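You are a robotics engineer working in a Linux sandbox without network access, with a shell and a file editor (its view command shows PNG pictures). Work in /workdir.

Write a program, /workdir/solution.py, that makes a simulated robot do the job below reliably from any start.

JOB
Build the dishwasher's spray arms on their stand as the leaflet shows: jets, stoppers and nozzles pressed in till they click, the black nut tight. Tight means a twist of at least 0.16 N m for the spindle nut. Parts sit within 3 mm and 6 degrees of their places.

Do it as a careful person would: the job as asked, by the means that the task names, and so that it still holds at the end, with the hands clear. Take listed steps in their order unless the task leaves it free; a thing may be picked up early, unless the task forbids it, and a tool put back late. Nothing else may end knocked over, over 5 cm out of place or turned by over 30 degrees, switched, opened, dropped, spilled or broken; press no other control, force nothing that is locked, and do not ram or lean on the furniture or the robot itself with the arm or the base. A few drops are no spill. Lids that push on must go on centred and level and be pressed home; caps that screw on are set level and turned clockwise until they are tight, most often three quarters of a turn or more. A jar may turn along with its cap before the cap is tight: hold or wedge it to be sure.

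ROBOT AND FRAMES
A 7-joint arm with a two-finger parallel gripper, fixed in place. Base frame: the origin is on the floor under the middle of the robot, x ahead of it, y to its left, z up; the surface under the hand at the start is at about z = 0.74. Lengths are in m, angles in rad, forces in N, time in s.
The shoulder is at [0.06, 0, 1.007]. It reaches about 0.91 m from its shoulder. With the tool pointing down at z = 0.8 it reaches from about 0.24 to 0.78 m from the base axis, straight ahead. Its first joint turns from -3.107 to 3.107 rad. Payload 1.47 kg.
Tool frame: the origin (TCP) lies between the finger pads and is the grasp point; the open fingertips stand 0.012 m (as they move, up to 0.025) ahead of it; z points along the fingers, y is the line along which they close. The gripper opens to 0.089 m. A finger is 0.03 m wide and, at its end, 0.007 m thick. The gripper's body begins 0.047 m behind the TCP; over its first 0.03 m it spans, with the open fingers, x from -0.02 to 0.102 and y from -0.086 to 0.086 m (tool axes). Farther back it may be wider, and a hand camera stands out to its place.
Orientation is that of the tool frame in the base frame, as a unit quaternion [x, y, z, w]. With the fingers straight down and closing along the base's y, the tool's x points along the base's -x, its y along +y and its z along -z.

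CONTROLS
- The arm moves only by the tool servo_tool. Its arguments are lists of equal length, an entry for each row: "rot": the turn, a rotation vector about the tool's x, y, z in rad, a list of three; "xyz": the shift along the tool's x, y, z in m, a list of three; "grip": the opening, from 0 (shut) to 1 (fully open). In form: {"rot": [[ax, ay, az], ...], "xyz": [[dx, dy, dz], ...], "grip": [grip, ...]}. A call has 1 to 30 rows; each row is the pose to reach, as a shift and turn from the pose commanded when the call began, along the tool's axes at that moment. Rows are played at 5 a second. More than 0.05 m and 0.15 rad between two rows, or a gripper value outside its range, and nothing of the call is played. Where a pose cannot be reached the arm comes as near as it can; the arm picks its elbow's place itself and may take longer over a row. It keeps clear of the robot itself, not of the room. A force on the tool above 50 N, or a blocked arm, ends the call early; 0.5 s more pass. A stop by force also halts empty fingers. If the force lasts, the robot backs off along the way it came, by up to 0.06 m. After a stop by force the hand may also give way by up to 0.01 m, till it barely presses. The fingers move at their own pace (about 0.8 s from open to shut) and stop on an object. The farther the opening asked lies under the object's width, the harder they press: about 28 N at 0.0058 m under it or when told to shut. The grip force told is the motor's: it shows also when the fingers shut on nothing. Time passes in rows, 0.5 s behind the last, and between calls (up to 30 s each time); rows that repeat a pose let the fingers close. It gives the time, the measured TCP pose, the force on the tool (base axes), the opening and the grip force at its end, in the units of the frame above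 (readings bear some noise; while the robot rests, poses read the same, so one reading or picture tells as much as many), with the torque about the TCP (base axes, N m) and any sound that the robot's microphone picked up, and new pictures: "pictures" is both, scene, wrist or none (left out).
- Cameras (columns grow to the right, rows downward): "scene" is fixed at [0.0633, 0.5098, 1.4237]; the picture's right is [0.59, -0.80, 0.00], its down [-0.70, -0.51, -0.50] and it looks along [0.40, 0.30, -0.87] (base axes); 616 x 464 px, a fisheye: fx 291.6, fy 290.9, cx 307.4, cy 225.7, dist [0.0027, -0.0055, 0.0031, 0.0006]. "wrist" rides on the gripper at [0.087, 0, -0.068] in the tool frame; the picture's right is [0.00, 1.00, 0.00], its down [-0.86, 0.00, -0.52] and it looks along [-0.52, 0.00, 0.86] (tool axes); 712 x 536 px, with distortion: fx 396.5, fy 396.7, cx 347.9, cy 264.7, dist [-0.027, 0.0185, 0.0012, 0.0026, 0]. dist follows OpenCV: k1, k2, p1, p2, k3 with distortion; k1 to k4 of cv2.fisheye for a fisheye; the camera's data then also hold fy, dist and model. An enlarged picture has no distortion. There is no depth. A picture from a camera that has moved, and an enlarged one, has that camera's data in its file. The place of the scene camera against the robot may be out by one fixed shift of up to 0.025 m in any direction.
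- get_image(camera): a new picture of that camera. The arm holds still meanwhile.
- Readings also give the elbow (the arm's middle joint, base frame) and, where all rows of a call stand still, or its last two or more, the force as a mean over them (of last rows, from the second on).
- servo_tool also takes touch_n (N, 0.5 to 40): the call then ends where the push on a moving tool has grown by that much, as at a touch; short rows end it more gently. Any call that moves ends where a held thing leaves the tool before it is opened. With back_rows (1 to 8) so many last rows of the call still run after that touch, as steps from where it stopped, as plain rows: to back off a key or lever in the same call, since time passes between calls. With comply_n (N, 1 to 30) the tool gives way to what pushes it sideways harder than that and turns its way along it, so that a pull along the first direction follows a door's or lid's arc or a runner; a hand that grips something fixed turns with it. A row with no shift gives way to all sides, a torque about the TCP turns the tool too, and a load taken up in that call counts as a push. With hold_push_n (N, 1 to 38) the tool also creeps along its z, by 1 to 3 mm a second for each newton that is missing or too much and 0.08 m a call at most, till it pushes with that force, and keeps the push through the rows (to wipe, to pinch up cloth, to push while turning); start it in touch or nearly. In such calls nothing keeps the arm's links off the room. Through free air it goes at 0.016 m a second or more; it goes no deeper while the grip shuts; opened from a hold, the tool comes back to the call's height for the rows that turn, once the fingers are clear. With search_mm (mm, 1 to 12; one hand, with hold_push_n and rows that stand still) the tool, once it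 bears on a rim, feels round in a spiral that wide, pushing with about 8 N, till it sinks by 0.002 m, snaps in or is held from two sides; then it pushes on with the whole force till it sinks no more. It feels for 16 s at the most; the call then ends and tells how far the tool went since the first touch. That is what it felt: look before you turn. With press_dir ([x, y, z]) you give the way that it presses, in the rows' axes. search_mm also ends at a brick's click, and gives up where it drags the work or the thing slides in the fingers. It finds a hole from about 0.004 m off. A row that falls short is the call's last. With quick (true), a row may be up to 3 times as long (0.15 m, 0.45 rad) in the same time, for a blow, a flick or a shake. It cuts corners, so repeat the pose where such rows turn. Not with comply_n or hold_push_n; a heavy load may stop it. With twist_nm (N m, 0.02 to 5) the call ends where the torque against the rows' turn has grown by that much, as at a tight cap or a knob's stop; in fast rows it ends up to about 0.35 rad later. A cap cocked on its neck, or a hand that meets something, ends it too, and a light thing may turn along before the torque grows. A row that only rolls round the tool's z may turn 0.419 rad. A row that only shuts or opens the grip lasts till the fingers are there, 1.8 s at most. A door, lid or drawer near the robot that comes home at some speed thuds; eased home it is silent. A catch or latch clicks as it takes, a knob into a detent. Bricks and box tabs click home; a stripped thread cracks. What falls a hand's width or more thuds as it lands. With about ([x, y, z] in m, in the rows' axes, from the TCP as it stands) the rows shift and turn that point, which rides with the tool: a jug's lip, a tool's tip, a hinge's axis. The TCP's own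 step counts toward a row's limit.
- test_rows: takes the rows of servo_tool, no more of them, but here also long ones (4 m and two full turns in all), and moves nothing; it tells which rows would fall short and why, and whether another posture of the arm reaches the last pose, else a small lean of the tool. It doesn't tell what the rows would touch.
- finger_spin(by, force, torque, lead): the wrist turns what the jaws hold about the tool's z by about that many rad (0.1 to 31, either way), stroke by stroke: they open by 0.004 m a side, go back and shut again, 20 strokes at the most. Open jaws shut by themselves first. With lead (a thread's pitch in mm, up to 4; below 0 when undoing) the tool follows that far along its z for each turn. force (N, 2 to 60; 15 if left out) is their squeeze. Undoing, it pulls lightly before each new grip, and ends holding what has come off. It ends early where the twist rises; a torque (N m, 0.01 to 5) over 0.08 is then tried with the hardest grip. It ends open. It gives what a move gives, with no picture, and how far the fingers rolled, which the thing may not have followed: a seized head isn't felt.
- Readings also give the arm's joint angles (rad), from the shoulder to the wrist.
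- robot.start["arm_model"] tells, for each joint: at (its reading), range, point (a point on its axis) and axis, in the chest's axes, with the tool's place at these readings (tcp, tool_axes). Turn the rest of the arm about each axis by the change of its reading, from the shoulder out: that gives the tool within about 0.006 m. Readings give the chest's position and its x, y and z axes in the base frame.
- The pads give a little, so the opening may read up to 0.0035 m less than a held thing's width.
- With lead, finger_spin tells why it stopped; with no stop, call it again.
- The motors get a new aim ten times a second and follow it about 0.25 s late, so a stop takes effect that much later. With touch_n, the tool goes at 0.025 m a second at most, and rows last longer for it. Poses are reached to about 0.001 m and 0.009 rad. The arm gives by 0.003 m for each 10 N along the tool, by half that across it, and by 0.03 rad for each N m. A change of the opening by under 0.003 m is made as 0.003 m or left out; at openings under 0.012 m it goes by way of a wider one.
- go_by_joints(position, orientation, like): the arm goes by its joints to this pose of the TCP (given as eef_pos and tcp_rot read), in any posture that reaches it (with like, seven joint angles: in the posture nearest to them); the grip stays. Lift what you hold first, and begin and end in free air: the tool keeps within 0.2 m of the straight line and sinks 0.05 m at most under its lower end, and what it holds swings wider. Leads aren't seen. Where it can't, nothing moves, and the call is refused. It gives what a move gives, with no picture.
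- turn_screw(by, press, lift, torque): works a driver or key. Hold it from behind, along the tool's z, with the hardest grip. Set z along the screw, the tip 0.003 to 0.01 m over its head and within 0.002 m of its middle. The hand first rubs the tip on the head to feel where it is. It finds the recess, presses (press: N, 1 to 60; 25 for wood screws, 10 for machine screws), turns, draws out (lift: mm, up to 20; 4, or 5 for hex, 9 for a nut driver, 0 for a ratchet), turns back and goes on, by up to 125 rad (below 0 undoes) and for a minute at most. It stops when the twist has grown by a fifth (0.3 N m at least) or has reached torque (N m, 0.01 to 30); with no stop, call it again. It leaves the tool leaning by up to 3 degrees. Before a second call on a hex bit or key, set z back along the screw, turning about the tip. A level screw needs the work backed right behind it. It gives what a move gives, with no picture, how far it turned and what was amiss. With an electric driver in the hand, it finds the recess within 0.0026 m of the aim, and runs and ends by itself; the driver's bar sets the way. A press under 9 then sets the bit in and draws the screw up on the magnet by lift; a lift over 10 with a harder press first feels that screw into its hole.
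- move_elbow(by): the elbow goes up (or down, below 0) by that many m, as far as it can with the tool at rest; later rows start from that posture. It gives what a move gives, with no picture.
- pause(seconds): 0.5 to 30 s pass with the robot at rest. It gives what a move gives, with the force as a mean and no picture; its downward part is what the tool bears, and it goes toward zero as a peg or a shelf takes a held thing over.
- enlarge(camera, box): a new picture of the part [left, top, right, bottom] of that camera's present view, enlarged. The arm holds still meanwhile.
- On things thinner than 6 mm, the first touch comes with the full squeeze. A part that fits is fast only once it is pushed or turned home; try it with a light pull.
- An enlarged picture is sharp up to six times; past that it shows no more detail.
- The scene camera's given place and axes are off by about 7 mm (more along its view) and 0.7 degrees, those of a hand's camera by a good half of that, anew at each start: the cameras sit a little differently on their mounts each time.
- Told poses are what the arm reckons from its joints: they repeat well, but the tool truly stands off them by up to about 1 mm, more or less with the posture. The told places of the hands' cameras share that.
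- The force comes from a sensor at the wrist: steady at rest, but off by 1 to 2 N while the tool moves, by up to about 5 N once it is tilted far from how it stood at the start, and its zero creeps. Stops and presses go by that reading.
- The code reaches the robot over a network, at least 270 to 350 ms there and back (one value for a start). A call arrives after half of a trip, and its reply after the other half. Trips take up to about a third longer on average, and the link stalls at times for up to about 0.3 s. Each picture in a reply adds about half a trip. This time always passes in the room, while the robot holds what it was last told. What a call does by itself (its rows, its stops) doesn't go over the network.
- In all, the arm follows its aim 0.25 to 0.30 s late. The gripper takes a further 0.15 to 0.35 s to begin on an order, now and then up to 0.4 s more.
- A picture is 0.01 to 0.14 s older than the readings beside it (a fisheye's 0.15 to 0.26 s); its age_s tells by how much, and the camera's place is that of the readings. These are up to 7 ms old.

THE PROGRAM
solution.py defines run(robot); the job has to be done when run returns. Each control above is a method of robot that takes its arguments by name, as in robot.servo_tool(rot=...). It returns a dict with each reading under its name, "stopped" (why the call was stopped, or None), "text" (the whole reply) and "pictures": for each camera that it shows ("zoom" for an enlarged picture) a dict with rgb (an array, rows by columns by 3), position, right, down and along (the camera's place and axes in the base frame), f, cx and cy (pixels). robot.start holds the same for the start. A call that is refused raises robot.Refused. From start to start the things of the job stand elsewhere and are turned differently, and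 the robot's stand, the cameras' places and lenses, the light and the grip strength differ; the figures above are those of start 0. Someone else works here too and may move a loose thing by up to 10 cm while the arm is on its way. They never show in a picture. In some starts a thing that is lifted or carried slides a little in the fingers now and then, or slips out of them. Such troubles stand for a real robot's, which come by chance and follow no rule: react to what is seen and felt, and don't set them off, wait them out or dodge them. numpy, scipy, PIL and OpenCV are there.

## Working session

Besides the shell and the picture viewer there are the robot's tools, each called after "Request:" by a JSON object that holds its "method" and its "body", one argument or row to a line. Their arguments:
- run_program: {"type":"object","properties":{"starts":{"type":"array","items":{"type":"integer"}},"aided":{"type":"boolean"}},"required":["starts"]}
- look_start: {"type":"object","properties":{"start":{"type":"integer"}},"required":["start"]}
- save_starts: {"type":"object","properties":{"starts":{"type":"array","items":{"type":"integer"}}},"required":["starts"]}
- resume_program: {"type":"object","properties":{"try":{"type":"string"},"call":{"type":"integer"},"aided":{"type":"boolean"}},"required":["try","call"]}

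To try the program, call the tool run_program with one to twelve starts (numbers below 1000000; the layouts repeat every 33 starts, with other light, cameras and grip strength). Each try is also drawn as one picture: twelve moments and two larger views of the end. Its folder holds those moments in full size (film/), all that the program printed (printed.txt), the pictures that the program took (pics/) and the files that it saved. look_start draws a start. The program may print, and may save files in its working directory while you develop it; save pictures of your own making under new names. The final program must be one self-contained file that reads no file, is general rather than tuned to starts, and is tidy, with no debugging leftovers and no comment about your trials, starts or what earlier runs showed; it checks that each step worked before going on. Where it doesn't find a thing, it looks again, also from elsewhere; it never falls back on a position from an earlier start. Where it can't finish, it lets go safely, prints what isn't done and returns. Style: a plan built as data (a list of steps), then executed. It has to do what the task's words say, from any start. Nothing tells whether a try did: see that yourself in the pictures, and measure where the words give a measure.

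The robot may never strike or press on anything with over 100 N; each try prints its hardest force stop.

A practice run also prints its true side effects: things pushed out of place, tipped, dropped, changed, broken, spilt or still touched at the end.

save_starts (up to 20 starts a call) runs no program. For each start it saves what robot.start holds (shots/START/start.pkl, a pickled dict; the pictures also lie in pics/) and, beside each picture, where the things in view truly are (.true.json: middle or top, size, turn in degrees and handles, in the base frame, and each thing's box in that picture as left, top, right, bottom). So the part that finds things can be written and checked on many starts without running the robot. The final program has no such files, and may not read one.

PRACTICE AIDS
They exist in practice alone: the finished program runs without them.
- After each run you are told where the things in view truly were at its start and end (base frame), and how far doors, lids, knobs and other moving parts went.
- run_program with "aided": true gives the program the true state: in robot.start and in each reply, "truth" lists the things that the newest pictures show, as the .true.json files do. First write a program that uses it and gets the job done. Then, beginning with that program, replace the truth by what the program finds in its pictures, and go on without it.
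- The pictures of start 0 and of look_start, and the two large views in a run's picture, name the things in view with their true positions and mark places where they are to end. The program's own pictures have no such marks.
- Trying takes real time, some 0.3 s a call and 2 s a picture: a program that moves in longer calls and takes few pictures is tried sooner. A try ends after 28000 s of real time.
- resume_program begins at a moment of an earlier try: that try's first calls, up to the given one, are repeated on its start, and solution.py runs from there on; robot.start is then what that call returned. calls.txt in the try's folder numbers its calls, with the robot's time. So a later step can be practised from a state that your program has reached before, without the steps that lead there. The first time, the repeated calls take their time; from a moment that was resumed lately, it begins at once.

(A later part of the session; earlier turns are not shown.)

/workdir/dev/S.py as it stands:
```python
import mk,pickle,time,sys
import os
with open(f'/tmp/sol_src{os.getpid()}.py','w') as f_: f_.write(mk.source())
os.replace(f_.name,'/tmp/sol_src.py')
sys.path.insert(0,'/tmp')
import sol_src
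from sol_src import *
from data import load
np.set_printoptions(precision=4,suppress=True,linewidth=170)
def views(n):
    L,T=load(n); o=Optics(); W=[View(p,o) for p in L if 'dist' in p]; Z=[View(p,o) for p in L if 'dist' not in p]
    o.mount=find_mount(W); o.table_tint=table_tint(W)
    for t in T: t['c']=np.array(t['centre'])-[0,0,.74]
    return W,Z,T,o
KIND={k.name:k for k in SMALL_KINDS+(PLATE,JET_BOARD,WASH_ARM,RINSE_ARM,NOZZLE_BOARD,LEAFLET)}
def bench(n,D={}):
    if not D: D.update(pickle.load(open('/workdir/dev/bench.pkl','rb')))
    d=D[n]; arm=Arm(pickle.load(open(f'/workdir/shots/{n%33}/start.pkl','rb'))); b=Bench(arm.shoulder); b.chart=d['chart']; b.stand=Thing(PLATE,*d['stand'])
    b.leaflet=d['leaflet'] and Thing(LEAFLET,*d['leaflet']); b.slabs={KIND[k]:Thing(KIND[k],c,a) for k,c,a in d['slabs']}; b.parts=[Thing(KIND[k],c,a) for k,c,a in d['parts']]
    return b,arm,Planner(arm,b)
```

```bash
cd /workdir; cat src/c_find.py; cat src/g_hand.py
```

```text
# ---------------------------------------------------------------------------------------------
# Finding things on the table
# ---------------------------------------------------------------------------------------------


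class Chart:
    """Several views laid together on the table: +1 where a thing is, -1 on the bare table."""

    def __init__(self, views, centre, half, hidden=(), cell=0.003):
        self.patch = Patch(at_height(centre, 0.01), half, cell)
        self.signs = self.patch.blank().astype(np.float32)
        self.bare = self.signs > 0
        nearest = np.full(self.signs.shape, np.inf)
        for view in views:
            overlay = Overlay(view, self.patch.centre, half, cell)
            solid, shown = not_table(overlay.tints), overlay.shown(hidden)
            slant = np.linalg.norm(self.patch.points - view.place, axis=2) / view.place[2]
            better = shown & (slant < nearest)
            self.signs[better], nearest[better] = 2 * solid[better] - 1, slant[better]
            self.bare |= shown & (solid < 0.3)
        self.table = self.patch.blank()
        side = int(0.025 / cell)
        wide = cv2.erode(self.bare.astype(np.uint8), np.ones((side, side), np.uint8), borderValue=0)
        if wide.any():
            cv2.fillConvexPoly(self.table, cv2.convexHull(cv2.findNonZero(wide)), 1)
            self.table = cv2.dilate(self.table, np.ones((side, side), np.uint8))
        self.signs *= self.table

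    @staticmethod
    def stencil(kind):
        """Points on a slab and round it, with weights that score 1 for a perfect match."""
        band, (x, y) = 0.012, (kind.length / 2, kind.width / 2)
        points = grid(span(-x - band, x + band, 0.002), span(-y - band, y + band, 0.001))
        inside = (np.abs(points) < [x, y]).all(1) | (np.hypot(*points.T) < kind.hub)
        around = ~inside & ((points[:, 1] < y) | (kind is not LEAFLET))
        return points, 0.5 * inside / inside.sum() - 0.5 * around / around.sum()

    def score(self, kind, x, y, angle):
        points, weights = self.stencil(kind)
        return weights @ self.patch.read(self.signs, points @ turn(angle * UP)[:2, :2].T + [x, y])

    def locate(self, kind):
        """The best place for a slab on the chart, and its score."""
        points, weights = self.stencil(kind)
        cell, best = self.patch.cell, (-1.0,)
        half = int(np.hypot(*points.T).max() / cell) + 1
        padded = cv2.copyMakeBorder(self.signs, half, half, half, half, cv2.BORDER_CONSTANT)
        for angle in np.arange(0, 2 * np.pi if kind is LEAFLET else np.pi, 0.07):
            cells = np.round(points @ turn(angle * UP)[:2, :2].T / cell).astype(int) + half
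            template = np.zeros((2 * half + 1, 2 * half + 1), np.float32)
            np.add.at(template, (cells[:, 1], cells[:, 0]), weights)
            _, score, _, (i, j) = cv2.minMaxLoc(cv2.matchTemplate(padded, template, cv2.TM_CCORR))
            if score > best[0]:
                best = (score, *self.patch.points[j, i, :2], angle)
        return self.refine(Thing(kind, at_height(best[1:3], kind.height / 2), level(best[3])))

    def refine(self, thing):
        x, score = climb(lambda x: self.score(thing.kind, *x),
                         [*thing.centre[:2], bearing(thing.axis)], [0.003, 0.003, 0.03])
        return Thing(thing.kind, at_height(x, thing.centre[2]), level(x[2])), score

    def erase(self, shape):
        self.patch.fill(self.signs, shape, 0)

    def shows_gone(self, slab):
        """Whether much bare table shows where the slab should be."""
        points, weights = self.stencil(slab.kind)
        inside = points[weights > 0] @ np.array([slab.axis, slab.across]) + slab.centre
        return np.mean(self.patch.read(self.signs, inside) < -0.5) > 0.2


def climb(score, start, steps):
    """The local maximum of a score."""
    start, steps = np.array(start), np.array(steps)
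    simplex = np.vstack([np.zeros(len(start)), np.eye(len(start))])
    best = minimize(lambda x: -score(start + x * steps), simplex[0], method="Nelder-Mead",
                    options={"initial_simplex": simplex, "xatol": 0.03, "fatol": 1.0})
    return start + best.x * steps, -best.fun


def disc(radius):
    size = 2 * int(round(radius)) + 1
    return cv2.getStructuringElement(cv2.MORPH_ELLIPSE, (size, size))


def corners(slab, margin=0.0, extra_height=0.0):
    x, y, z = np.array([slab.kind.length, slab.kind.width, slab.kind.height]) / 2
    local = grid([-x - margin, x + margin], [-y - margin, y + margin], [-z, z + extra_height])
    return slab.centre + local @ np.array([slab.axis, slab.across, UP])


def covers(slab, point, margin=0.0):
    offset = point - slab.centre
    return (abs(offset @ slab.axis) < slab.kind.length / 2 + margin
            and abs(offset @ slab.across) < slab.kind.width / 2 + margin)


def shells(kind, centre, axis):
    """The convex pieces of a turned part, each as points on its rims."""
    spokes, foot = circle(axis, 16), centre - axis * kind.length / 2
    if kind.stem:
        pieces = [[(0.0, 0.65 * kind.stem), (0.002, kind.stem), (kind.stem_length, kind.stem)],
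                  [(kind.stem_length, 0.96 * kind.radius), (kind.length - 0.004, 0.96 * kind.radius),
                   (kind.length, kind.face)]]
    else:
        chamfer = kind.radius - kind.face
        pieces = [[(0.0, kind.radius), (kind.length - chamfer, kind.radius), (kind.length, kind.face)]]
    return [np.concatenate([foot + h * axis + r * spokes for h, r in piece]) for piece in pieces]


def resting(kind, place, axis, support):
    """A part at rest on its support; a peg with its head up has its stem in a hole."""
    height = kind.length / 2 - kind.stem_length * (axis[2] > 0) if abs(axis[2]) > 0.7 else 0.96 * kind.radius
    return Thing(kind, at_height(place, support + height), axis)


def fit_part(view, kind, near, support, hidden):
    """The pose of a small part about `near`, from its outline.  Returns it with a score up to 1."""
    cell = max(0.0003, 0.8 * view.pixel_size(near))
    patch = Overlay(view, at_height(near, support + 0.008), kind.length + kind.radius + 0.014, cell)
    signs = (2 * likeness(patch.tints, kind.colour) - 1) * patch.shown(hidden)
    band = disc((0.0012 if kind.colour in HUES else 0.006) / cell)

    def weights(part):
        body, top = patch.blank(), part.centre + part.axis * kind.length / 2
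        for shell in shells(kind, part.centre, part.axis):
            patch.fill(body, view.cast(shell, patch.centre[2]), 1)
        around = cv2.dilate(body, band) - body
        if kind is NUT:         # its sides mirror the table
            body = patch.fill(patch.blank(), view.cast(top + 0.0155 * circle(UP), patch.centre[2]), 1)
        elif kind.bore and not part.lying:
            patch.fill(body, view.cast(top + kind.bore * circle(UP), patch.centre[2]), 0)
        return (body - np.float32(0.7) * around) / np.float32(body.sum() + 0.7 * around.sum() + 1)

    axes = [UP]
    if kind.stem or kind is SPACER:
        axes += [level(a) for a in np.arange(0, 2 * np.pi, np.pi / 12)] + [-UP] * bool(kind.stem)
    trials, reach = [], int(0.008 / cell)
    for axis in axes:
        template = weights(resting(kind, near, axis, support))[reach:-reach, reach:-reach]
        _, score, _, at = cv2.minMaxLoc(cv2.matchTemplate(signs, template, cv2.TM_CCORR))
        trials.append((score, near[:2] + (np.array(at) - reach) * cell, axis))
    trials.sort(key=lambda trial: -trial[0])
    best = (None, -1.0)
    for _, place, axis in trials[:3]:
        def part(x):
            return resting(kind, x, turn(x[2] * UP) @ axis, support)

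        x, score = climb(lambda x: np.sum(weights(part(x)) * signs), [*place, 0.0], [0.001, 0.001, 0.12])
        if score > best[1]:
            best = (part(x), score)
    best[0].seen_from = np.linalg.norm(view.place - near)
    return best


def spot_parts(overlay, kind, hidden, table, identify):
    """The small parts of a kind in a wide view; `identify` turns a rough place into a part or None."""
    radius = kind.radius / overlay.cell

    def share(image, kernel):
        return cv2.filter2D(image, -1, np.float32(kernel) / kernel.sum())

    mask = likeness(overlay.tints, kind.colour) * overlay.shown(hidden)
    allowed = table & cv2.erode(np.uint8(overlay.shown()), disc(1.5 * radius))
    if kind.colour not in HUES:
        allowed &= share(mask, disc(2 * radius)) < 0.38
    for _ in range(12):
        _, most, _, (i, j) = cv2.minMaxLoc(share(mask, disc(0.9 * radius)) * allowed)
        if most < 0.45:
            return
        cv2.circle(allowed, (i, j), int(radius), 0, -1)
        part = identify(overlay.points[j, i])
        if part is not None:
            for shell in shells(kind, part.centre, part.axis):
                overlay.fill(mask, overlay.view.cast(shell, overlay.centre[2]), 0)
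            yield part


def measure_stand(view, stand):
    """The stand's direction from the long edges of its plate."""
    local = grid(span(-0.185, 0.185, 0.005), [-PLATE.width / 2, PLATE.width / 2], [PLATE.height / 2])

    def outline(x):
        axis = turn(x[1] * UP) @ stand.axis
        points = stand.centre + x[0] * stand.across + local @ np.array([axis, np.cross(UP, axis), UP])
        return points, np.tile(axis, (len(points), 1))

    x, _ = fit_outline([view], outline, [0.004, 0.03], (6, 3), 0.3)
    return Thing(PLATE, stand.centre + x[0] * stand.across, turn(x[1] * UP) @ stand.axis)


def find_rim(view, near, radius, reach, cell=0.0002):
    """A level circle at the height of `near` and within reach of it, or None."""
    steps = span(-reach, reach, 1.5 * cell)
    score, centre, _ = best_rim(view, near + grid(steps, steps, [0.0]), [UP], radius, cell)
    if score < 0.35:
        return None
    return fit_rim([view], centre, UP, radius, 0.002 * np.eye(3)[:2])[0]


def measure_rinse_arm(view, arm):
    """The direction of the rinse arm on the spindle, the one nearer to that known, or None."""
    along = np.r_[span(-0.135, -0.03, 0.004), span(0.03, 0.135, 0.004)]
    local = grid(along, [-RINSE_ARM.width / 2, RINSE_ARM.width / 2], [RINSE_ARM.height / 2])

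    def outline(angle, shift=0.0):
        axes = turn(angle * UP)
        return arm.centre + (local + [0, shift, 0]) @ axes.T, np.tile(axes[:, 0], (len(local), 1))

    edges, best = Edges(view, arm.centre, 0.0007), (0.4, None, None)
    shifts = span(-0.002, 0.002, 0.001)
    for angle in bearing(arm.axis) + span(-np.pi / 2, np.pi / 2, 0.008):
        scores = edges.scores(np.array([outline(angle, s)[0] for s in shifts]), outline(angle)[1])
        if scores.max() > best[0]:
            best = (scores.max(), angle, shifts[np.argmax(scores)])
    if best[1] is None:
        return None
    x, _ = fit_outline([view], lambda x: outline(best[1] + x[0], best[2] + x[1]), [0.01, 0.002], (3,))
    return level(best[1] + x[0])


def measure_held(view, centre, axis, radius):
    """A rim of the held part, looked for about its expected centre and axis, all in the tool's frame.

    Between the pads a part can only slide and turn in their plane.
    """
    tcp, axes = view.tool
    x, y, z = axes.T
    centre, axis = tcp + axes @ centre, axes @ axis
    best = (-1.0,)
    for reach, tilt, bar in ((0.0025, 0.09, 0.6), (0.009, 0.45, 0.4)):
        steps = span(-reach, reach, 0.0004)
        centres = centre + grid(steps, [-0.0003, 0.0003], steps) @ axes.T
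        best = best_rim(view, centres, [turn(a * y) @ axis for a in span(-tilt, tilt, 0.09)], radius)
        if best[0] > bar:
            break
    else:
        return None
    sides = [0.1 * y, 0.03 * np.cross(y, best[2])]
    middle, normal, share = fit_rim([view], best[1], best[2], radius, [0.002 * x, 0.001 * y, 0.002 * z], sides)
    return (axes.T @ (middle - tcp), axes.T @ normal) if share > 0.4 else None


# ---------------------------------------------------------------------------------------------
# Moving and looking
# ---------------------------------------------------------------------------------------------

GIVE = 0.0003                   # how far the arm gives for each newton


@dataclass
class Held:
    """A part in the fingers.  Its middle, axis and surface are in the tool's frame."""
    part: Thing                 # as it lay
    grip: Grip
    centre: np.ndarray
    axis: np.ndarray
    points: np.ndarray

    @property
    def half(self):
        """From the middle to the top."""
        return self.axis * thickness(self.part.kind) / 2

    @property
    def foot(self):
        return self.centre - self.half

    @property
    def upright_lean(self):
        """The lean of the tool at which the part stands upright."""
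        return np.arctan2(self.axis[0], -self.axis[2])


class Hand:
    """The robot's controls, in terms of places and of the tool's axes."""

    def __init__(self, robot, arm):
        self.robot, self.arm, self.optics = robot, arm, Optics()
        self.lens = robot.start["pictures"]["wrist"]
        self.asked, self.held, self.lost, self.clicks = FULL_OPENING, None, False, 0
        self.read(robot.start)
        self.aim, self.aim_axes = self.place, self.axes
        self.rest_force = self.force

    @property
    def origin(self):
        return self.optics.table_height * UP

    @property
    def push(self):
        """The force on the tool, less the one that it had in free air."""
        return self.force - self.rest_force

    def read(self, reply):
        self.place = np.array(reply["eef_pos"]) - self.origin
        self.axes = Rotation.from_quat(reply["tcp_rot"]).as_matrix()
        self.joints, self.opening = np.array(reply["joint angles"]), reply["opening"]
        self.force, self.torque = np.array(reply["wrist_force"]), np.array(reply["torque"])
        self.stopped = reply.get("stopped") or ""
        self.clicks += any(sound in str(reply.get("heard", "")) for sound in ("snap", "click"))

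    def take_note(self, reply, may_stop=False):
        """Reads a move's reply.  Returns whether the move ended early, as it may."""
        self.read(reply)
        if self.stopped:
            self.aim, self.aim_axes = self.place - GIVE * self.push * UP, self.axes
        if self.held is not None and (self.opening < 0.004 or "left the tool" in self.stopped):
            self.held, self.lost = None, True
            raise Mishap("the part slipped out of the fingers")
        if self.stopped and (not may_stop or "limit" in self.stopped):
            raise Mishap(self.stopped)
        return bool(self.stopped)

    def move(self, place=None, axes=None, opening=None, step=0.03, rest=0, sway=0.0, **feeling):
        """A straight move, which may end in a small level circle of radius `sway`.

        Returns whether what `feeling` asks for ended it early.
        """
        place = self.aim if place is None else place
        axes = self.aim_axes if axes is None else axes
        self.asked = self.asked if opening is None else min(opening, FULL_OPENING)
        shift, spin = self.aim_axes.T @ (place - self.aim), rotvec(self.aim_axes.T @ axes)
        count = np.ceil(max(np.linalg.norm(shift) / step, np.linalg.norm(spin) / 0.14, 1))
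        after = np.r_[sway * circle(UP, 7)[:7 * bool(sway)] @ self.aim_axes, np.zeros((rest, 3))]
        shares = np.linspace(0, 1, int(min(count, 30 - len(after))) + 1)[1:, None]
        shifts, spins = np.r_[shares * shift, shift + after], np.r_[shares * spin, spin + 0 * after]
        reply = self.robot.servo_tool(rot=spins.tolist(), xyz=shifts.tolist(),
                                      grip=[self.asked / FULL_OPENING] * len(shifts), **feeling)
        self.aim, self.aim_axes = np.array(place), axes
        stopped = self.take_note(reply, bool(feeling))
        if "hold_push_n" in feeling:
            self.aim = self.place - GIVE * self.push * UP
        return stopped

    def shift(self, by, **options):
        return self.move(self.aim + by, **options)

    def open_to(self, opening):
        self.held = None
        if abs(opening - self.asked) > 0.001:
            self.move(opening=opening)

    def tare(self):
        self.move(rest=2)
        self.rest_force = self.force

    def spin(self, **options):
        """Turns what is in the jaws stroke by stroke.  Returns whether the twist ended it."""
        self.held = None
        self.take_note(self.robot.finger_spin(**options), True)
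        self.aim, self.aim_axes, self.asked = self.place, self.axes, self.opening
        return bool(self.stopped)

    def go(self, posture, obstacles):
        """Goes to a posture by the joints, round the obstacles.  Returns whether there was a way."""
        points = hand_points(self.opening)
        if self.held is not None:
            points = np.r_[points, self.held.points]
        for skipped in range(4):
            way = next(islice(self.arm.ways(self.joints, posture, points, obstacles), skipped, None), None)
            if way is None:
                break
            if all(self.go_by_joints(q) for q in way):
                return True
        return False

    def go_by_joints(self, posture):
        place, axes = self.arm.pose(posture)[:2]
        try:
            reply = self.robot.go_by_joints(position=(place + self.origin).tolist(), like=posture.tolist(),
                                            orientation=Rotation.from_matrix(axes).as_quat().tolist())
        except self.robot.Refused:
            return False
        self.aim, self.aim_axes = place, axes
        self.take_note(reply)
        self.rest_force = self.force
        return True

    def picture(self):
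        return View(self.robot.get_image(camera="wrist")["pictures"]["wrist"], self.optics, self.opening)

    def zoom(self, point, half):
        """An enlarged picture that reaches about `half` round a point."""
        ray = CAMERA_AXES.T @ (self.axes.T @ (point - self.place) - CAMERA_PLACE)
        size = np.array(self.lens["rgb"].shape[1::-1])
        reach = np.minimum(self.lens["f"] * half / ray[2] * size / size[1], size / 2)
        middle = self.lens["f"] * ray[:2] / ray[2] + [self.lens["cx"], self.lens["cy"]]
        middle = np.clip(middle, reach, size - reach)
        box = [int(edge) for edge in (*(middle - reach), *(middle + reach))]
        return View(self.robot.enlarge(camera="wrist", box=box)["pictures"]["zoom"], self.optics, self.opening)
```

```bash
cd /workdir; cat src/b_view.py; cat dev/log.py; cat dev/rv.py dev/sm.py
```

```text
# ---------------------------------------------------------------------------------------------
# Pictures
# ---------------------------------------------------------------------------------------------

CAMERA_PLACE = np.array([0.087, 0.0, -0.068])
CAMERA_AXES = np.array([[0, 1, 0], [-0.8565, 0, -0.5162], [-0.5162, 0, 0.8565]]).T
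CAMERA_DOWN = 0.54              # the lean at which the camera looks straight down
NEUTRAL = np.array([0.16, 0.11])
HUES = {"blue": (95, 160, 0.58), "red": (-22, 20, 0.85), "orange": (-60, -22, 0.72),
        "brass": (-105, -60, 0.8)}


@dataclass
class Optics:
    """What is learnt about the hand's camera and the table while the program runs."""
    mount: np.ndarray = field(default_factory=lambda: np.zeros(6))
    table_tint: np.ndarray = field(default_factory=lambda: np.zeros(3))
    table_height: float = TABLE_HEIGHT


class View:
    """A picture of the hand's camera, with the geometry to measure in it."""

    def __init__(self, picture, optics, opening=FULL_OPENING):
        self.picture, self.optics, self.opening, self.rgb = picture, optics, opening, picture["rgb"]
        self.focal = np.array([picture["f"], picture.get("fy", picture["f"])])
        self.middle = np.array([picture["cx"], picture["cy"]])
        self.dist = np.array(picture.get("dist", np.zeros(5)), float)
        u, _, v = np.linalg.svd(np.array([picture[k] for k in ("right", "down", "along")]).T)
        self.told_axes = u @ v
        self.told_place = np.array(picture["position"], float)

    @property
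    def place(self):
        shift = self.told_axes @ self.optics.mount[:3]
        return self.told_place + shift - self.optics.table_height * UP

    @property
    def axes(self):
        return self.told_axes @ turn(self.optics.mount[3:])

    def project(self, points):
        v = (np.asarray(points) - self.place) @ self.axes
        depth = np.maximum(v[..., 2], 1e-3)
        x, y = np.clip(v[..., 0] / depth, -2, 2), np.clip(v[..., 1] / depth, -2, 2)
        k1, k2, p1, p2, k3 = self.dist
        r = x * x + y * y
        gain = 1 + r * (k1 + r * (k2 + r * k3))
        return self.middle + self.focal * np.stack(
            [x * gain + 2 * p1 * x * y + p2 * (r + 2 * x * x),
             y * gain + 2 * p2 * x * y + p1 * (r + 2 * y * y)], -1)

    def cast(self, points, height):
        """Where the rays through these points meet a level plane."""
        place = self.place
        rays = np.asarray(points) - place
        return place + rays * ((height - place[2]) / rays[..., 2:])

    def pixel_size(self, point):
        return np.linalg.norm(point - self.place) / self.focal[0]

    @property
    def tool(self):
        """The TCP and the tool's axes as the picture was taken."""
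        axes = self.told_axes @ CAMERA_AXES.T
        return self.told_place - axes @ CAMERA_PLACE - self.optics.table_height * UP, axes

    def fingers(self):
        """The two fingers, as convex shapes."""
        tcp, axes = self.tool
        across = self.opening / 2 + np.array([-0.005, 0.02])
        return [tcp + grid([-0.021, 0.021], side * across, [-0.05, fingertip(self.opening) + 0.002]) @ axes.T
                for side in (-1, 1)]

    def clear_of(self, shapes):
        """The pixels that none of these convex shapes, nor a finger, covers."""
        mask = np.ones(self.rgb.shape[:2], np.uint8)
        for points in self.fingers() + list(shapes):
            ahead = points[(points - self.place) @ self.axes[:, 2] > 0.01]
            if len(ahead):
                cv2.fillConvexPoly(mask, cv2.convexHull(self.project(ahead).astype(np.int32)), 0)
        return mask


def tint(rgb):
    """Red and blue against green, and the brightness, as logarithms."""
    log = np.log(rgb.astype(np.float32) + 8)
    return np.stack([log[..., 0] - log[..., 1], log[..., 2] - log[..., 1], log[..., 1]], -1)


def table_tint(views):
    """The commonest greenish colour in the pictures."""
    pixels = np.concatenate([tint(cv2.blur(v.rgb, (5, 5))[::5, ::5]).reshape(-1, 3) for v in views])
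    pixels = pixels[pixels[:, 2] > 4]
    bins = span(-0.45, 0.05, 0.0125)
    counts = cv2.GaussianBlur(np.histogram2d(pixels[:, 0], pixels[:, 1], (bins, bins))[0], (0, 0), 1)
    i, j = np.unravel_index(np.argmax(counts * np.clip(-bins[1:, None], 0, 0.12)), counts.shape)
    near = np.linalg.norm(pixels[:, :2] - [bins[i], bins[j]], axis=1) < 0.05
    return np.median(pixels[near], axis=0) if near.any() else np.zeros(3)


class Patch:
    """A square of a level plane, to be laid over pictures."""

    def __init__(self, centre, half, cell):
        self.centre, self.cell, self.half = np.array(centre, float), cell, int(half / cell)
        steps = np.arange(-self.half, self.half + 1) * cell
        x, y = np.meshgrid(steps, steps)
        self.points = self.centre + np.stack([x, y, 0 * x], -1)

    def cells(self, points):
        return (np.asarray(points)[..., :2] - self.centre[:2]) / self.cell + self.half

    def blank(self):
        return np.zeros(self.points.shape[:2], np.uint8)

    def fill(self, image, points, value=255):
        hull = cv2.convexHull(np.round(16 * self.cells(points)).astype(np.int32))
        return cv2.fillConvexPoly(image, hull, value, cv2.LINE_8, 4)

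    def read(self, image, points):
        return map_coordinates(image, self.cells(points).T[::-1], order=1)


class Overlay(Patch):
    """A patch as one view shows it, with its colours told against the table's."""

    def __init__(self, view, centre, half, cell):
        super().__init__(centre, half, cell)
        self.view, self.pixels = view, view.project(self.points).astype(np.float32)
        blur = max(0.8, 0.5 * cell / view.pixel_size(at_height(view.place, 0)))
        rgb = cv2.remap(cv2.GaussianBlur(view.rgb, (0, 0), blur), self.pixels, None, cv2.INTER_LINEAR)
        self.tints = tint(rgb) - view.optics.table_tint.astype(np.float32)

    def shown(self, hidden=()):
        return cv2.remap(self.view.clear_of(hidden), self.pixels, None, cv2.INTER_NEAREST) > 0


def ramp(x, low, high):
    return np.clip((x - low) / (high - low), 0, 1).astype(np.float32)


def not_table(tints):
    greyer = ramp(tints[..., :2] @ NEUTRAL / (NEUTRAL @ NEUTRAL), 0.48, 0.72)
    return np.maximum.reduce([greyer, ramp(np.abs(tints[..., 1]), 0.12, 0.25), ramp(tints[..., 2], 0.34, 0.42)])


def likeness(tints, colour):
    """How far each cell has the named colour, from 0 to 1."""
    a, b = tints[..., 0] - NEUTRAL[0], tints[..., 1] - NEUTRAL[1]
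    strength = np.hypot(a, b)
    if colour in HUES:
        low, high, full = HUES[colour]
        hue = np.degrees(np.arctan2(b, a))
        return ramp(strength, 0.3 * full, 0.55 * full) * (hue > low) * (hue < high)
    light = ramp(tints[..., 2], -0.15, -0.02)
    return not_table(tints) * ramp(strength, 0.16, 0.11) * (light if colour == "white" else 1 - light)


def sample(image, pixels):
    flat = pixels.reshape(-1, 1, 2).astype(np.float32)
    rows = np.resize(flat, (-(-len(flat) // 1024), 1024, 2))
    values = cv2.remap(image, rows, None, cv2.INTER_LINEAR, borderMode=cv2.BORDER_REPLICATE)
    return values.reshape(-1, *image.shape[2:])[:len(flat)].reshape(*pixels.shape[:-1], -1)


def outline_pixels(view, points, tangents):
    """Where the points of an outline show, and the outline's normals there."""
    pixels = view.project(points)
    along = view.project(points + 1e-4 * tangents) - pixels
    normals = along[..., ::-1] * [1, -1]
    return pixels, normals / np.linalg.norm(normals, axis=-1, keepdims=True)


def nearest_edges(image, pixels, normals, reach):
    """The strongest edge across each point of an outline, and how sure it is."""
    steps = np.linspace(-reach, reach, 41)
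    profile = sample(image, pixels[:, None] + steps[:, None] * normals[:, None])
    slope = np.linalg.norm(np.gradient(profile, steps, axis=1), axis=2)
    peak = np.argmax(slope * np.exp(-0.5 * (steps / reach) ** 2), axis=1)
    top = slope[np.arange(len(peak)), peak]
    weight = np.clip(slope - 0.6 * top[:, None], 0, None) + 1e-9
    weight *= np.abs(steps - steps[peak, None]) < 2.5
    shift = weight @ steps / weight.sum(1)
    return pixels + shift[:, None] * normals, top / (top + 2.0) * (np.abs(steps[peak]) < reach)


def fit_outline(views, outline, spread, reaches, noise=0.6):
    """Fits outline(x) -> (points, tangents) to the pictures' edges; x is 0 give or take spread.

    Returns x and the share of the outline that lies on an edge.
    """
    images = [cv2.GaussianBlur(v.rgb.astype(np.float32), (0, 0), 0.8) for v in views]
    spread = np.asarray(spread, float)
    x = np.zeros(len(spread))
    for reach in reaches:
        edges = []
        for view, image in zip(views, images):
            pixels, normals = outline_pixels(view, *outline(x))
            edges.append((normals, *nearest_edges(image, pixels, normals, reach)))

        def misfit(y):
            points = outline(y)[0]
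            return np.concatenate([((view.project(points) - found) * normals).sum(1) / noise
                                   for view, (normals, found, _) in zip(views, edges)])

        sure = np.concatenate([e[2] for e in edges])
        soft = max(1.0, reach / noise / 6)
        for _ in range(3):
            weight = sure / np.sqrt(1 + (misfit(x) / soft) ** 2)
            x = least_squares(lambda y: np.r_[weight * misfit(y), y / spread], x,
                              x_scale=spread, max_nfev=4).x
    return x, np.mean((np.abs(misfit(x)) < 2) & (sure > 0.3))


class Edges:
    """The directions of a picture's edges, at the coarseness of `cell` about a point."""

    def __init__(self, view, point, cell):
        self.view, self.scale = view, min(1.0, view.pixel_size(point) / cell)
        image = cv2.resize(view.rgb, None, fx=self.scale, fy=self.scale, interpolation=cv2.INTER_AREA)
        image = cv2.GaussianBlur(image.astype(np.float32), (0, 0), 1.0)
        gx, gy = cv2.Sobel(image, cv2.CV_32F, 1, 0), cv2.Sobel(image, cv2.CV_32F, 0, 1)
        xx, yy, xy = (gx * gx).sum(2), (gy * gy).sum(2), (gx * gy).sum(2)
        self.field = np.dstack([xx - yy, 2 * xy]) / (xx + yy + 30.0 ** 2)[..., None]

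    def scores(self, outlines, tangents):
        """How well each of some like outlines runs along edges, from -1 to 1."""
        normals = outline_pixels(self.view, outlines.mean(0), tangents)[1]
        doubled = np.c_[normals[:, 0] ** 2 - normals[:, 1] ** 2, 2 * normals.prod(1)]
        pixels = (self.view.project(outlines) + 0.5) * self.scale - 0.5
        return (sample(self.field, pixels) * doubled).sum(2).mean(1)


def best_rim(view, centres, axes, radius, cell=0.0002):
    """Which of the given circles runs best along an edge: its score, centre and axis."""
    edges, best = Edges(view, centres.mean(0), cell), (-1.0, None, None)
    for axis in axes:
        spokes = circle(axis, 32)
        scores = edges.scores(centres[:, None] + radius * spokes, np.cross(axis, spokes))
        if scores.max() > best[0]:
            best = (scores.max(), centres[np.argmax(scores)], axis)
    return best


def fit_rim(views, centre, axis, radius, shifts, tilts=()):
    """Fits a circle that may shift and tilt by about the given vectors."""
    shifts, tilts = np.reshape(shifts, (-1, 3)), np.reshape(tilts, (-1, 3))
    spokes = circle(axis, 72)
    tangents = np.cross(axis, spokes)

    def pose(x):
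        return centre + x[:len(shifts)] @ shifts, turn(x[len(shifts):] @ tilts)

    def outline(x):
        middle, tilt = pose(x)
        return middle + radius * spokes @ tilt.T, tangents @ tilt.T

    reach = max(2.5, 0.0005 / views[-1].pixel_size(centre))
    x, share = fit_outline(views, outline, np.ones(len(shifts) + len(tilts)),
                           (reach, max(2.5, reach / 2), 2.5))
    middle, tilt = pose(x)
    return middle, tilt @ axis, share


def finger_outline():
    """Straight edges of the fully open fingers as the camera sees them, and their outward sides."""
    rows = []
    for s in (1, -1):
        rows += [((0.01569, s * 0.05243, z), (0, 0, 1), (0, s, 0)) for z in span(-0.0025, 0.0075, 0.0015)]
        rows += [((0.01569, s * y, 0.01031), (0, 1, 0), (0, 0, 1)) for y in span(0.0486, 0.0514, 0.0007)]
        rows += [((x, s * 0.04517, 0.01118), (1, 0, 0), (0, -s, 0)) for x in span(-0.009, 0.009, 0.002)]
        rows += [((-0.01504, s * 0.04517, z), (0, 0, 1), (0, -s, 0)) for z in span(-0.012, 0.006, 0.0017)]
    return [np.array(column, float) for column in zip(*rows)]


def find_mount(views):
    """How the camera sits off its told place, from where the open fingers show in the pictures."""
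    image = np.median([v.rgb[..., 1] for v in views], axis=0).astype(np.float32)
    optics = Optics(table_height=0.0)
    told = dict(zip(("right", "down", "along"), CAMERA_AXES.T), position=CAMERA_PLACE)
    view = View({**views[0].picture, **told}, optics)
    points, tangents, outward = finger_outline()
    spread = np.array([0.004, 0.004, 0.005, 0.006, 0.006, 0.006])

    def shown(mount):
        optics.mount = mount
        pixels, normals = outline_pixels(view, points, tangents)
        sides = np.sign(((view.project(points + 1e-3 * outward) - pixels) * normals).sum(1))
        return pixels, normals * sides[:, None]

    found, normals = shown(np.zeros(6))
    log = cv2.GaussianBlur(np.log(image + 5), (0, 0), 1.5)
    shifts = grid(np.arange(-40, 41), np.arange(-40, 41))[:, None]
    for pixels, out in zip(np.split(found, 2), np.split(normals, 2)):
        contrast = sample(log, pixels + shifts + 2 * out) - sample(log, pixels + shifts - 2 * out)
        pixels += shifts[np.argmax(contrast.sum((1, 2)))]
    mount = least_squares(lambda m: np.r_[(shown(m)[0] - found).ravel(), m / spread],
                          np.zeros(6), x_scale=spread).x
    image = cv2.GaussianBlur(image, (0, 0), 0.7)
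    for reach in (5, 3):
        pixels, normals = shown(mount)
        steps = span(-reach, reach, 0.25)
        slope = np.gradient(sample(image, pixels[:, None] + steps[:, None] * normals[:, None])[..., 0], axis=1)
        weight = np.clip(slope - 0.4 * slope.max(1, keepdims=True), 0, None) + 1e-9
        found = pixels + normals * (weight @ steps / weight.sum(1))[:, None]
        mount = least_squares(
            lambda m: np.r_[((shown(m)[0] - found) * normals).sum(1) / 0.15, m / spread],
            mount, x_scale=spread, loss="soft_l1").x
    return mount


def square_mount(optics, sightings):
    """Turns the camera's mount about the fingertips till some (view, place) agree.  Returns that place."""
    mount, places = optics.mount, np.array([place for _, place in sightings])
    pixels = [view.project(place) for view, place in sightings]
    pivot = CAMERA_AXES.T @ ([0.0, 0.0, 0.008] - CAMERA_PLACE)

    def misfit(x):
        tilt = np.array([x[0], x[1], 0.0])
        optics.mount = mount + np.r_[np.cross(pivot, tilt), tilt]
        place = places.mean(0) + [x[2], x[3], 0.0]
        errors = [(view.project(place) - pixel) * view.pixel_size(place) for (view, _), pixel in zip(sightings, pixels)]
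        return np.r_[np.ravel(errors) / 0.0003, x[:2] / 0.005]

    x = least_squares(misfit, np.zeros(4), x_scale=0.003).x
    misfit(x)
    return places.mean(0) + [x[2], x[3], 0.0]
import pickle, time, traceback, zlib, collections
np.set_printoptions(precision=4, suppress=True, linewidth=200)
_F=open('log.txt','w'); _N=[0]; _V=[]; _T0=time.time(); _TM=collections.Counter(); _ST={}
G=globals()
def L(*a): print(_N[0],*a,file=_F,flush=True)
def mm(v): return np.round(1000*np.asarray(v),1)
_KINDS={k.name:k for k in SMALL_KINDS+(PLATE,JET_BOARD,WASH_ARM,RINSE_ARM,NOZZLE_BOARD,LEAFLET)}
def _enc(o):
    if isinstance(o,(Round,Slab)): return ('@k',o.name)
    if isinstance(o,Chart): return ('@c',o.patch.centre,o.patch.half,o.patch.cell,zlib.compress(o.table.tobytes()))
    if isinstance(o,(Thing,Bench,Arm,Optics)): return ('@o',type(o).__name__,{k:_enc(v) for k,v in vars(o).items()})
    if isinstance(o,dict): return {_enc(k):_enc(v) for k,v in o.items()}
    if isinstance(o,(list,tuple,set)): return type(o)(_enc(v) for v in o)
    return o.copy() if isinstance(o,np.ndarray) else o
def _dec(o):
    if isinstance(o,tuple) and o and isinstance(o[0],str) and o[0][0]=='@':
        if o[0]=='@k': return _KINDS[o[1]]
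        if o[0]=='@c':
            c=Chart.__new__(Chart); c.patch=Patch(o[1],(o[2]+.5)*o[3],o[3]); c.table=np.frombuffer(zlib.decompress(o[4]),np.uint8).reshape(2*o[2]+1,-1).copy(); return c
        r=G[o[1]].__new__(G[o[1]]); vars(r).update({k:_dec(v) for k,v in o[2].items()}); return r
    if isinstance(o,dict): return {_dec(k):_dec(v) for k,v in o.items()}
    if isinstance(o,(list,tuple,set)): return type(o)(_dec(v) for v in o)
    return o
class _R:
    def __init__(s,r): s._r=r; s.start=r.start; s.Refused=r.Refused; s.last=r.start
    def __getattr__(s,n):
        f=getattr(s._r,n)
        def g(**k):
            _N[0]+=1; t=time.time()
            try: r=f(**k)
            except s.Refused as e: L('REFUSED',n,str(e)[:200]); raise
            _TM[n]+=time.time()-t; s.last=r
            if r.get('heard') or (r.get('stopped') and 'as much as' not in r['stopped']): L('  ',n,r.get('heard'),(r.get('stopped') or '')[:70])
            if n=='finger_spin': L('  spin',r.get('fingers rolled'),mm(r['eef_pos']))
            return r
        return g
def _wrap(o,n,post):
    f=o[n] if isinstance(o,dict) else getattr(o,n)
    def g(*a,**k):
        r=f(*a,**k); post(r,*a,**k); return r
    if isinstance(o,dict): o[n]=g
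    else: setattr(o,n,g)
def _pic(r,h,*a):
    r.n=_N[0]; p=dict(r.picture); p['rgb']=cv2.imencode('.jpg',p['rgb'][...,::-1],[1,96])[1]; _V.append((_N[0],p,r.opening))
_wrap(Hand,'picture',_pic); _wrap(Hand,'zoom',_pic)
def _mv(r,h,*a,**k):
    if k.get('rest') or k.get('touch_n') or k.get('opening')==0: L('    mv',mm(h.place),'d',mm(h.place-h.aim),'F',h.push.round(1),'T',h.torque,'o',mm(h.opening),'touch'*r)
_wrap(Hand,'move',_mv)
_wrap(G,'find_rim',lambda r,v,near,rad,*a:L('  rim',mm(rad),mm(near),None if r is None else mm(r-near)))
_wrap(G,'measure_rinse_arm',lambda r,v,arm,*a:L('  rinse',None if r is None else round(wrap(bearing(r)-bearing(_B.bench.stand.across)),3)))
_wrap(G,'measure_held',lambda r,v,c,ax,rad:L('  held',mm(rad),mm(c),None if r is None else '%s %s'%(mm(r[0]-c),(r[1]-ax).round(3))))
_wrap(Fetcher,'hover_over',lambda g,s,p:L(' grip',p.kind.name,mm(p.centre),p.axis.round(2),'ready',g.hold.ready,'lean',g.hold.lean,'roll',g.hold.roll,'shift',g.hold.shift,'op',g.opening))
_wrap(Fetcher,'put_down',lambda p,s:L(' put',p.kind.name,mm(p.centre)))
_wrap(Fetcher,'measure_stand',lambda p,s:L(' stand',mm(s.bench.stand.centre),np.degrees(bearing(s.bench.stand.axis)),'mount',s.hand.optics.mount))
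_wrap(Bench,'read_survey',lambda r,b,v:L(' survey',[k.name for k in b.slabs],b.leaflet is not None,len(b.clutter),{k.name:len(b.loose(k)) for k in SMALL_KINDS}))
_refit=Fetcher.refit
def _rf(s,p):
    c,a=p.centre,p.axis; fp=G['fit_part']; sc=[]
    def w(*x): r=fp(*x); sc.append(round(float(r[1]),2)); return r
    G['fit_part']=w
    try: _refit(s,p)
    finally: G['fit_part']=fp; L('  refit',p.kind.name,mm(c),mm(p.centre-c),round(wrap(bearing(p.axis)-bearing(a)),2),sc)
Fetcher.refit=_rf
_attempt=attempt
def attempt(b,step,*a,**k):
    G['_B']=b; L('STEP',step.name,'%.0fs'%(time.time()-_T0))
    _ST[_N[0]]=_enc((step.name,b.arm,b.bench,b.hand.optics,b.hand.asked,{k:v for k,v in b.hand.lens.items() if k!='rgb'},b.hand.lens['rgb'].shape))
    pickle.dump(_ST,open('states.pkl','wb'))
    return _attempt(b,step,*a,**k)
def restore(robot,tag,call):
    import glob
    name,arm,bench,optics,asked,lens,shape=_dec(pickle.load(open(glob.glob(f'/workdir/runs/{tag}*')[0]+'/states.pkl','rb'))[call])
    return assemble(robot,arm,bench,optics,asked,dict(lens,rgb=np.zeros(shape,np.uint8)),call),name
def assemble(robot,arm,bench,optics,asked,lens,call):
    _N[0]=call; robot.start=dict(robot.start,pictures={'wrist':lens}); b=Builder.__new__(Builder); b.arm,b.bench=arm,bench; b.hand=h=Hand(robot,arm); h.optics=optics; h.asked=asked
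    h.read(robot.start); h.aim=h.place; b.planner=Planner(arm,bench); G['_B']=b
    return b
_mi=Mishap.__init__
def _m(s,*a): _mi(s,*a); L('MISHAP',*a)
Mishap.__init__=_m
_run=run
def run(robot):
    try: _run(_R(robot))
    except Exception: traceback.print_exc(); traceback.print_exc(file=_F)
    L('END %.0fs'%(time.time()-_T0),'cpu %.0f'%time.process_time(),{k:round(v) for k,v in _TM.items()}); o=_B.hand.optics
    pickle.dump((_V,o.mount,o.table_tint),open('views.pkl','wb'))
_wrap(Builder,'peg_depth',lambda r,*a:L('  depth',mm(r)))
_wrap(Builder,'feel_nut',lambda r,*a:L('  nutrise',mm(r)))
_wrap(Builder,'press_home',lambda r,*a:L('  TOPPRESS'))
_wrap(Builder,'lower',lambda r,*a:L('  lower',mm(r)))
from S import *
import glob
def run_views(tag):
    d=glob.glob(f'/workdir/runs/{tag}*')[0]
    V,mount,tint_=pickle.load(open(d+'/views.pkl','rb')); o=Optics(mount,tint_); out={}
    for n,p,op in V:
        p['rgb']=np.ascontiguousarray(cv2.imdecode(p['rgb'],1)[...,::-1]); out[n]=View(p,o,op)
    return out
def sheet(ims,f='/tmp/m.png',w=440,cols=3):
    ims=[cv2.resize(np.ascontiguousarray(i[...,::-1]),(w,w*3//4),interpolation=cv2.INTER_AREA) for i in ims]
    while len(ims)%cols: ims.append(0*ims[0])
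    cv2.imwrite(f,np.vstack([np.hstack(ims[i:i+cols]) for i in range(0,len(ims),cols)]))
if __name__=='__main__':
    V=run_views(sys.argv[1]); ns=[min(V,key=lambda k:abs(k-int(a))) for a in sys.argv[2:]]; print(ns)
    sheet([V[n].rgb for n in ns],w=440 if len(ns)>2 else 660,cols=min(3,len(ns)))
import sys,glob,re
for tag in sys.argv[1:]:
  for d in sorted(glob.glob(f'/workdir/runs/{tag}*')):
    try: T=open(d+'/log.txt').read().splitlines()
    except FileNotFoundError: print(d,open(d+'/printed.txt').read()[-600:]); continue
    out=[]; step=''; F=[]; last=0; low=[]
    for l in T:
        w=l.split()
        if ' STEP ' in l: step=' '.join(w[2:-1]).replace('press a ','').replace('into the ','').replace(' on the spindle','')
        m=re.search(r'F \[([^\]]*)\]',l)
        if m: last=float(m.group(1).split()[2])
        if 'snap' in l: F.append(round(last))
        if ' lower ' in l or 'nutrise' in l: low.append(w[-1])
        if any(k in l for k in ('MISHAP','REFUSED','TOPPRESS',' depth','thud','crack','limit','Error')) or (' survey' in l and int(w[0])>30): out.append(f'  {" ".join(w)[:130]} [{step}]')
    print(d.split('/')[-1],T[-1][:150]); print('  snapF',F,'lower',' '.join(low),'puts',sum(' put ' in l and 'STEP' not in l for l in T)); print('\n'.join(out[:14])) if out else 0
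```

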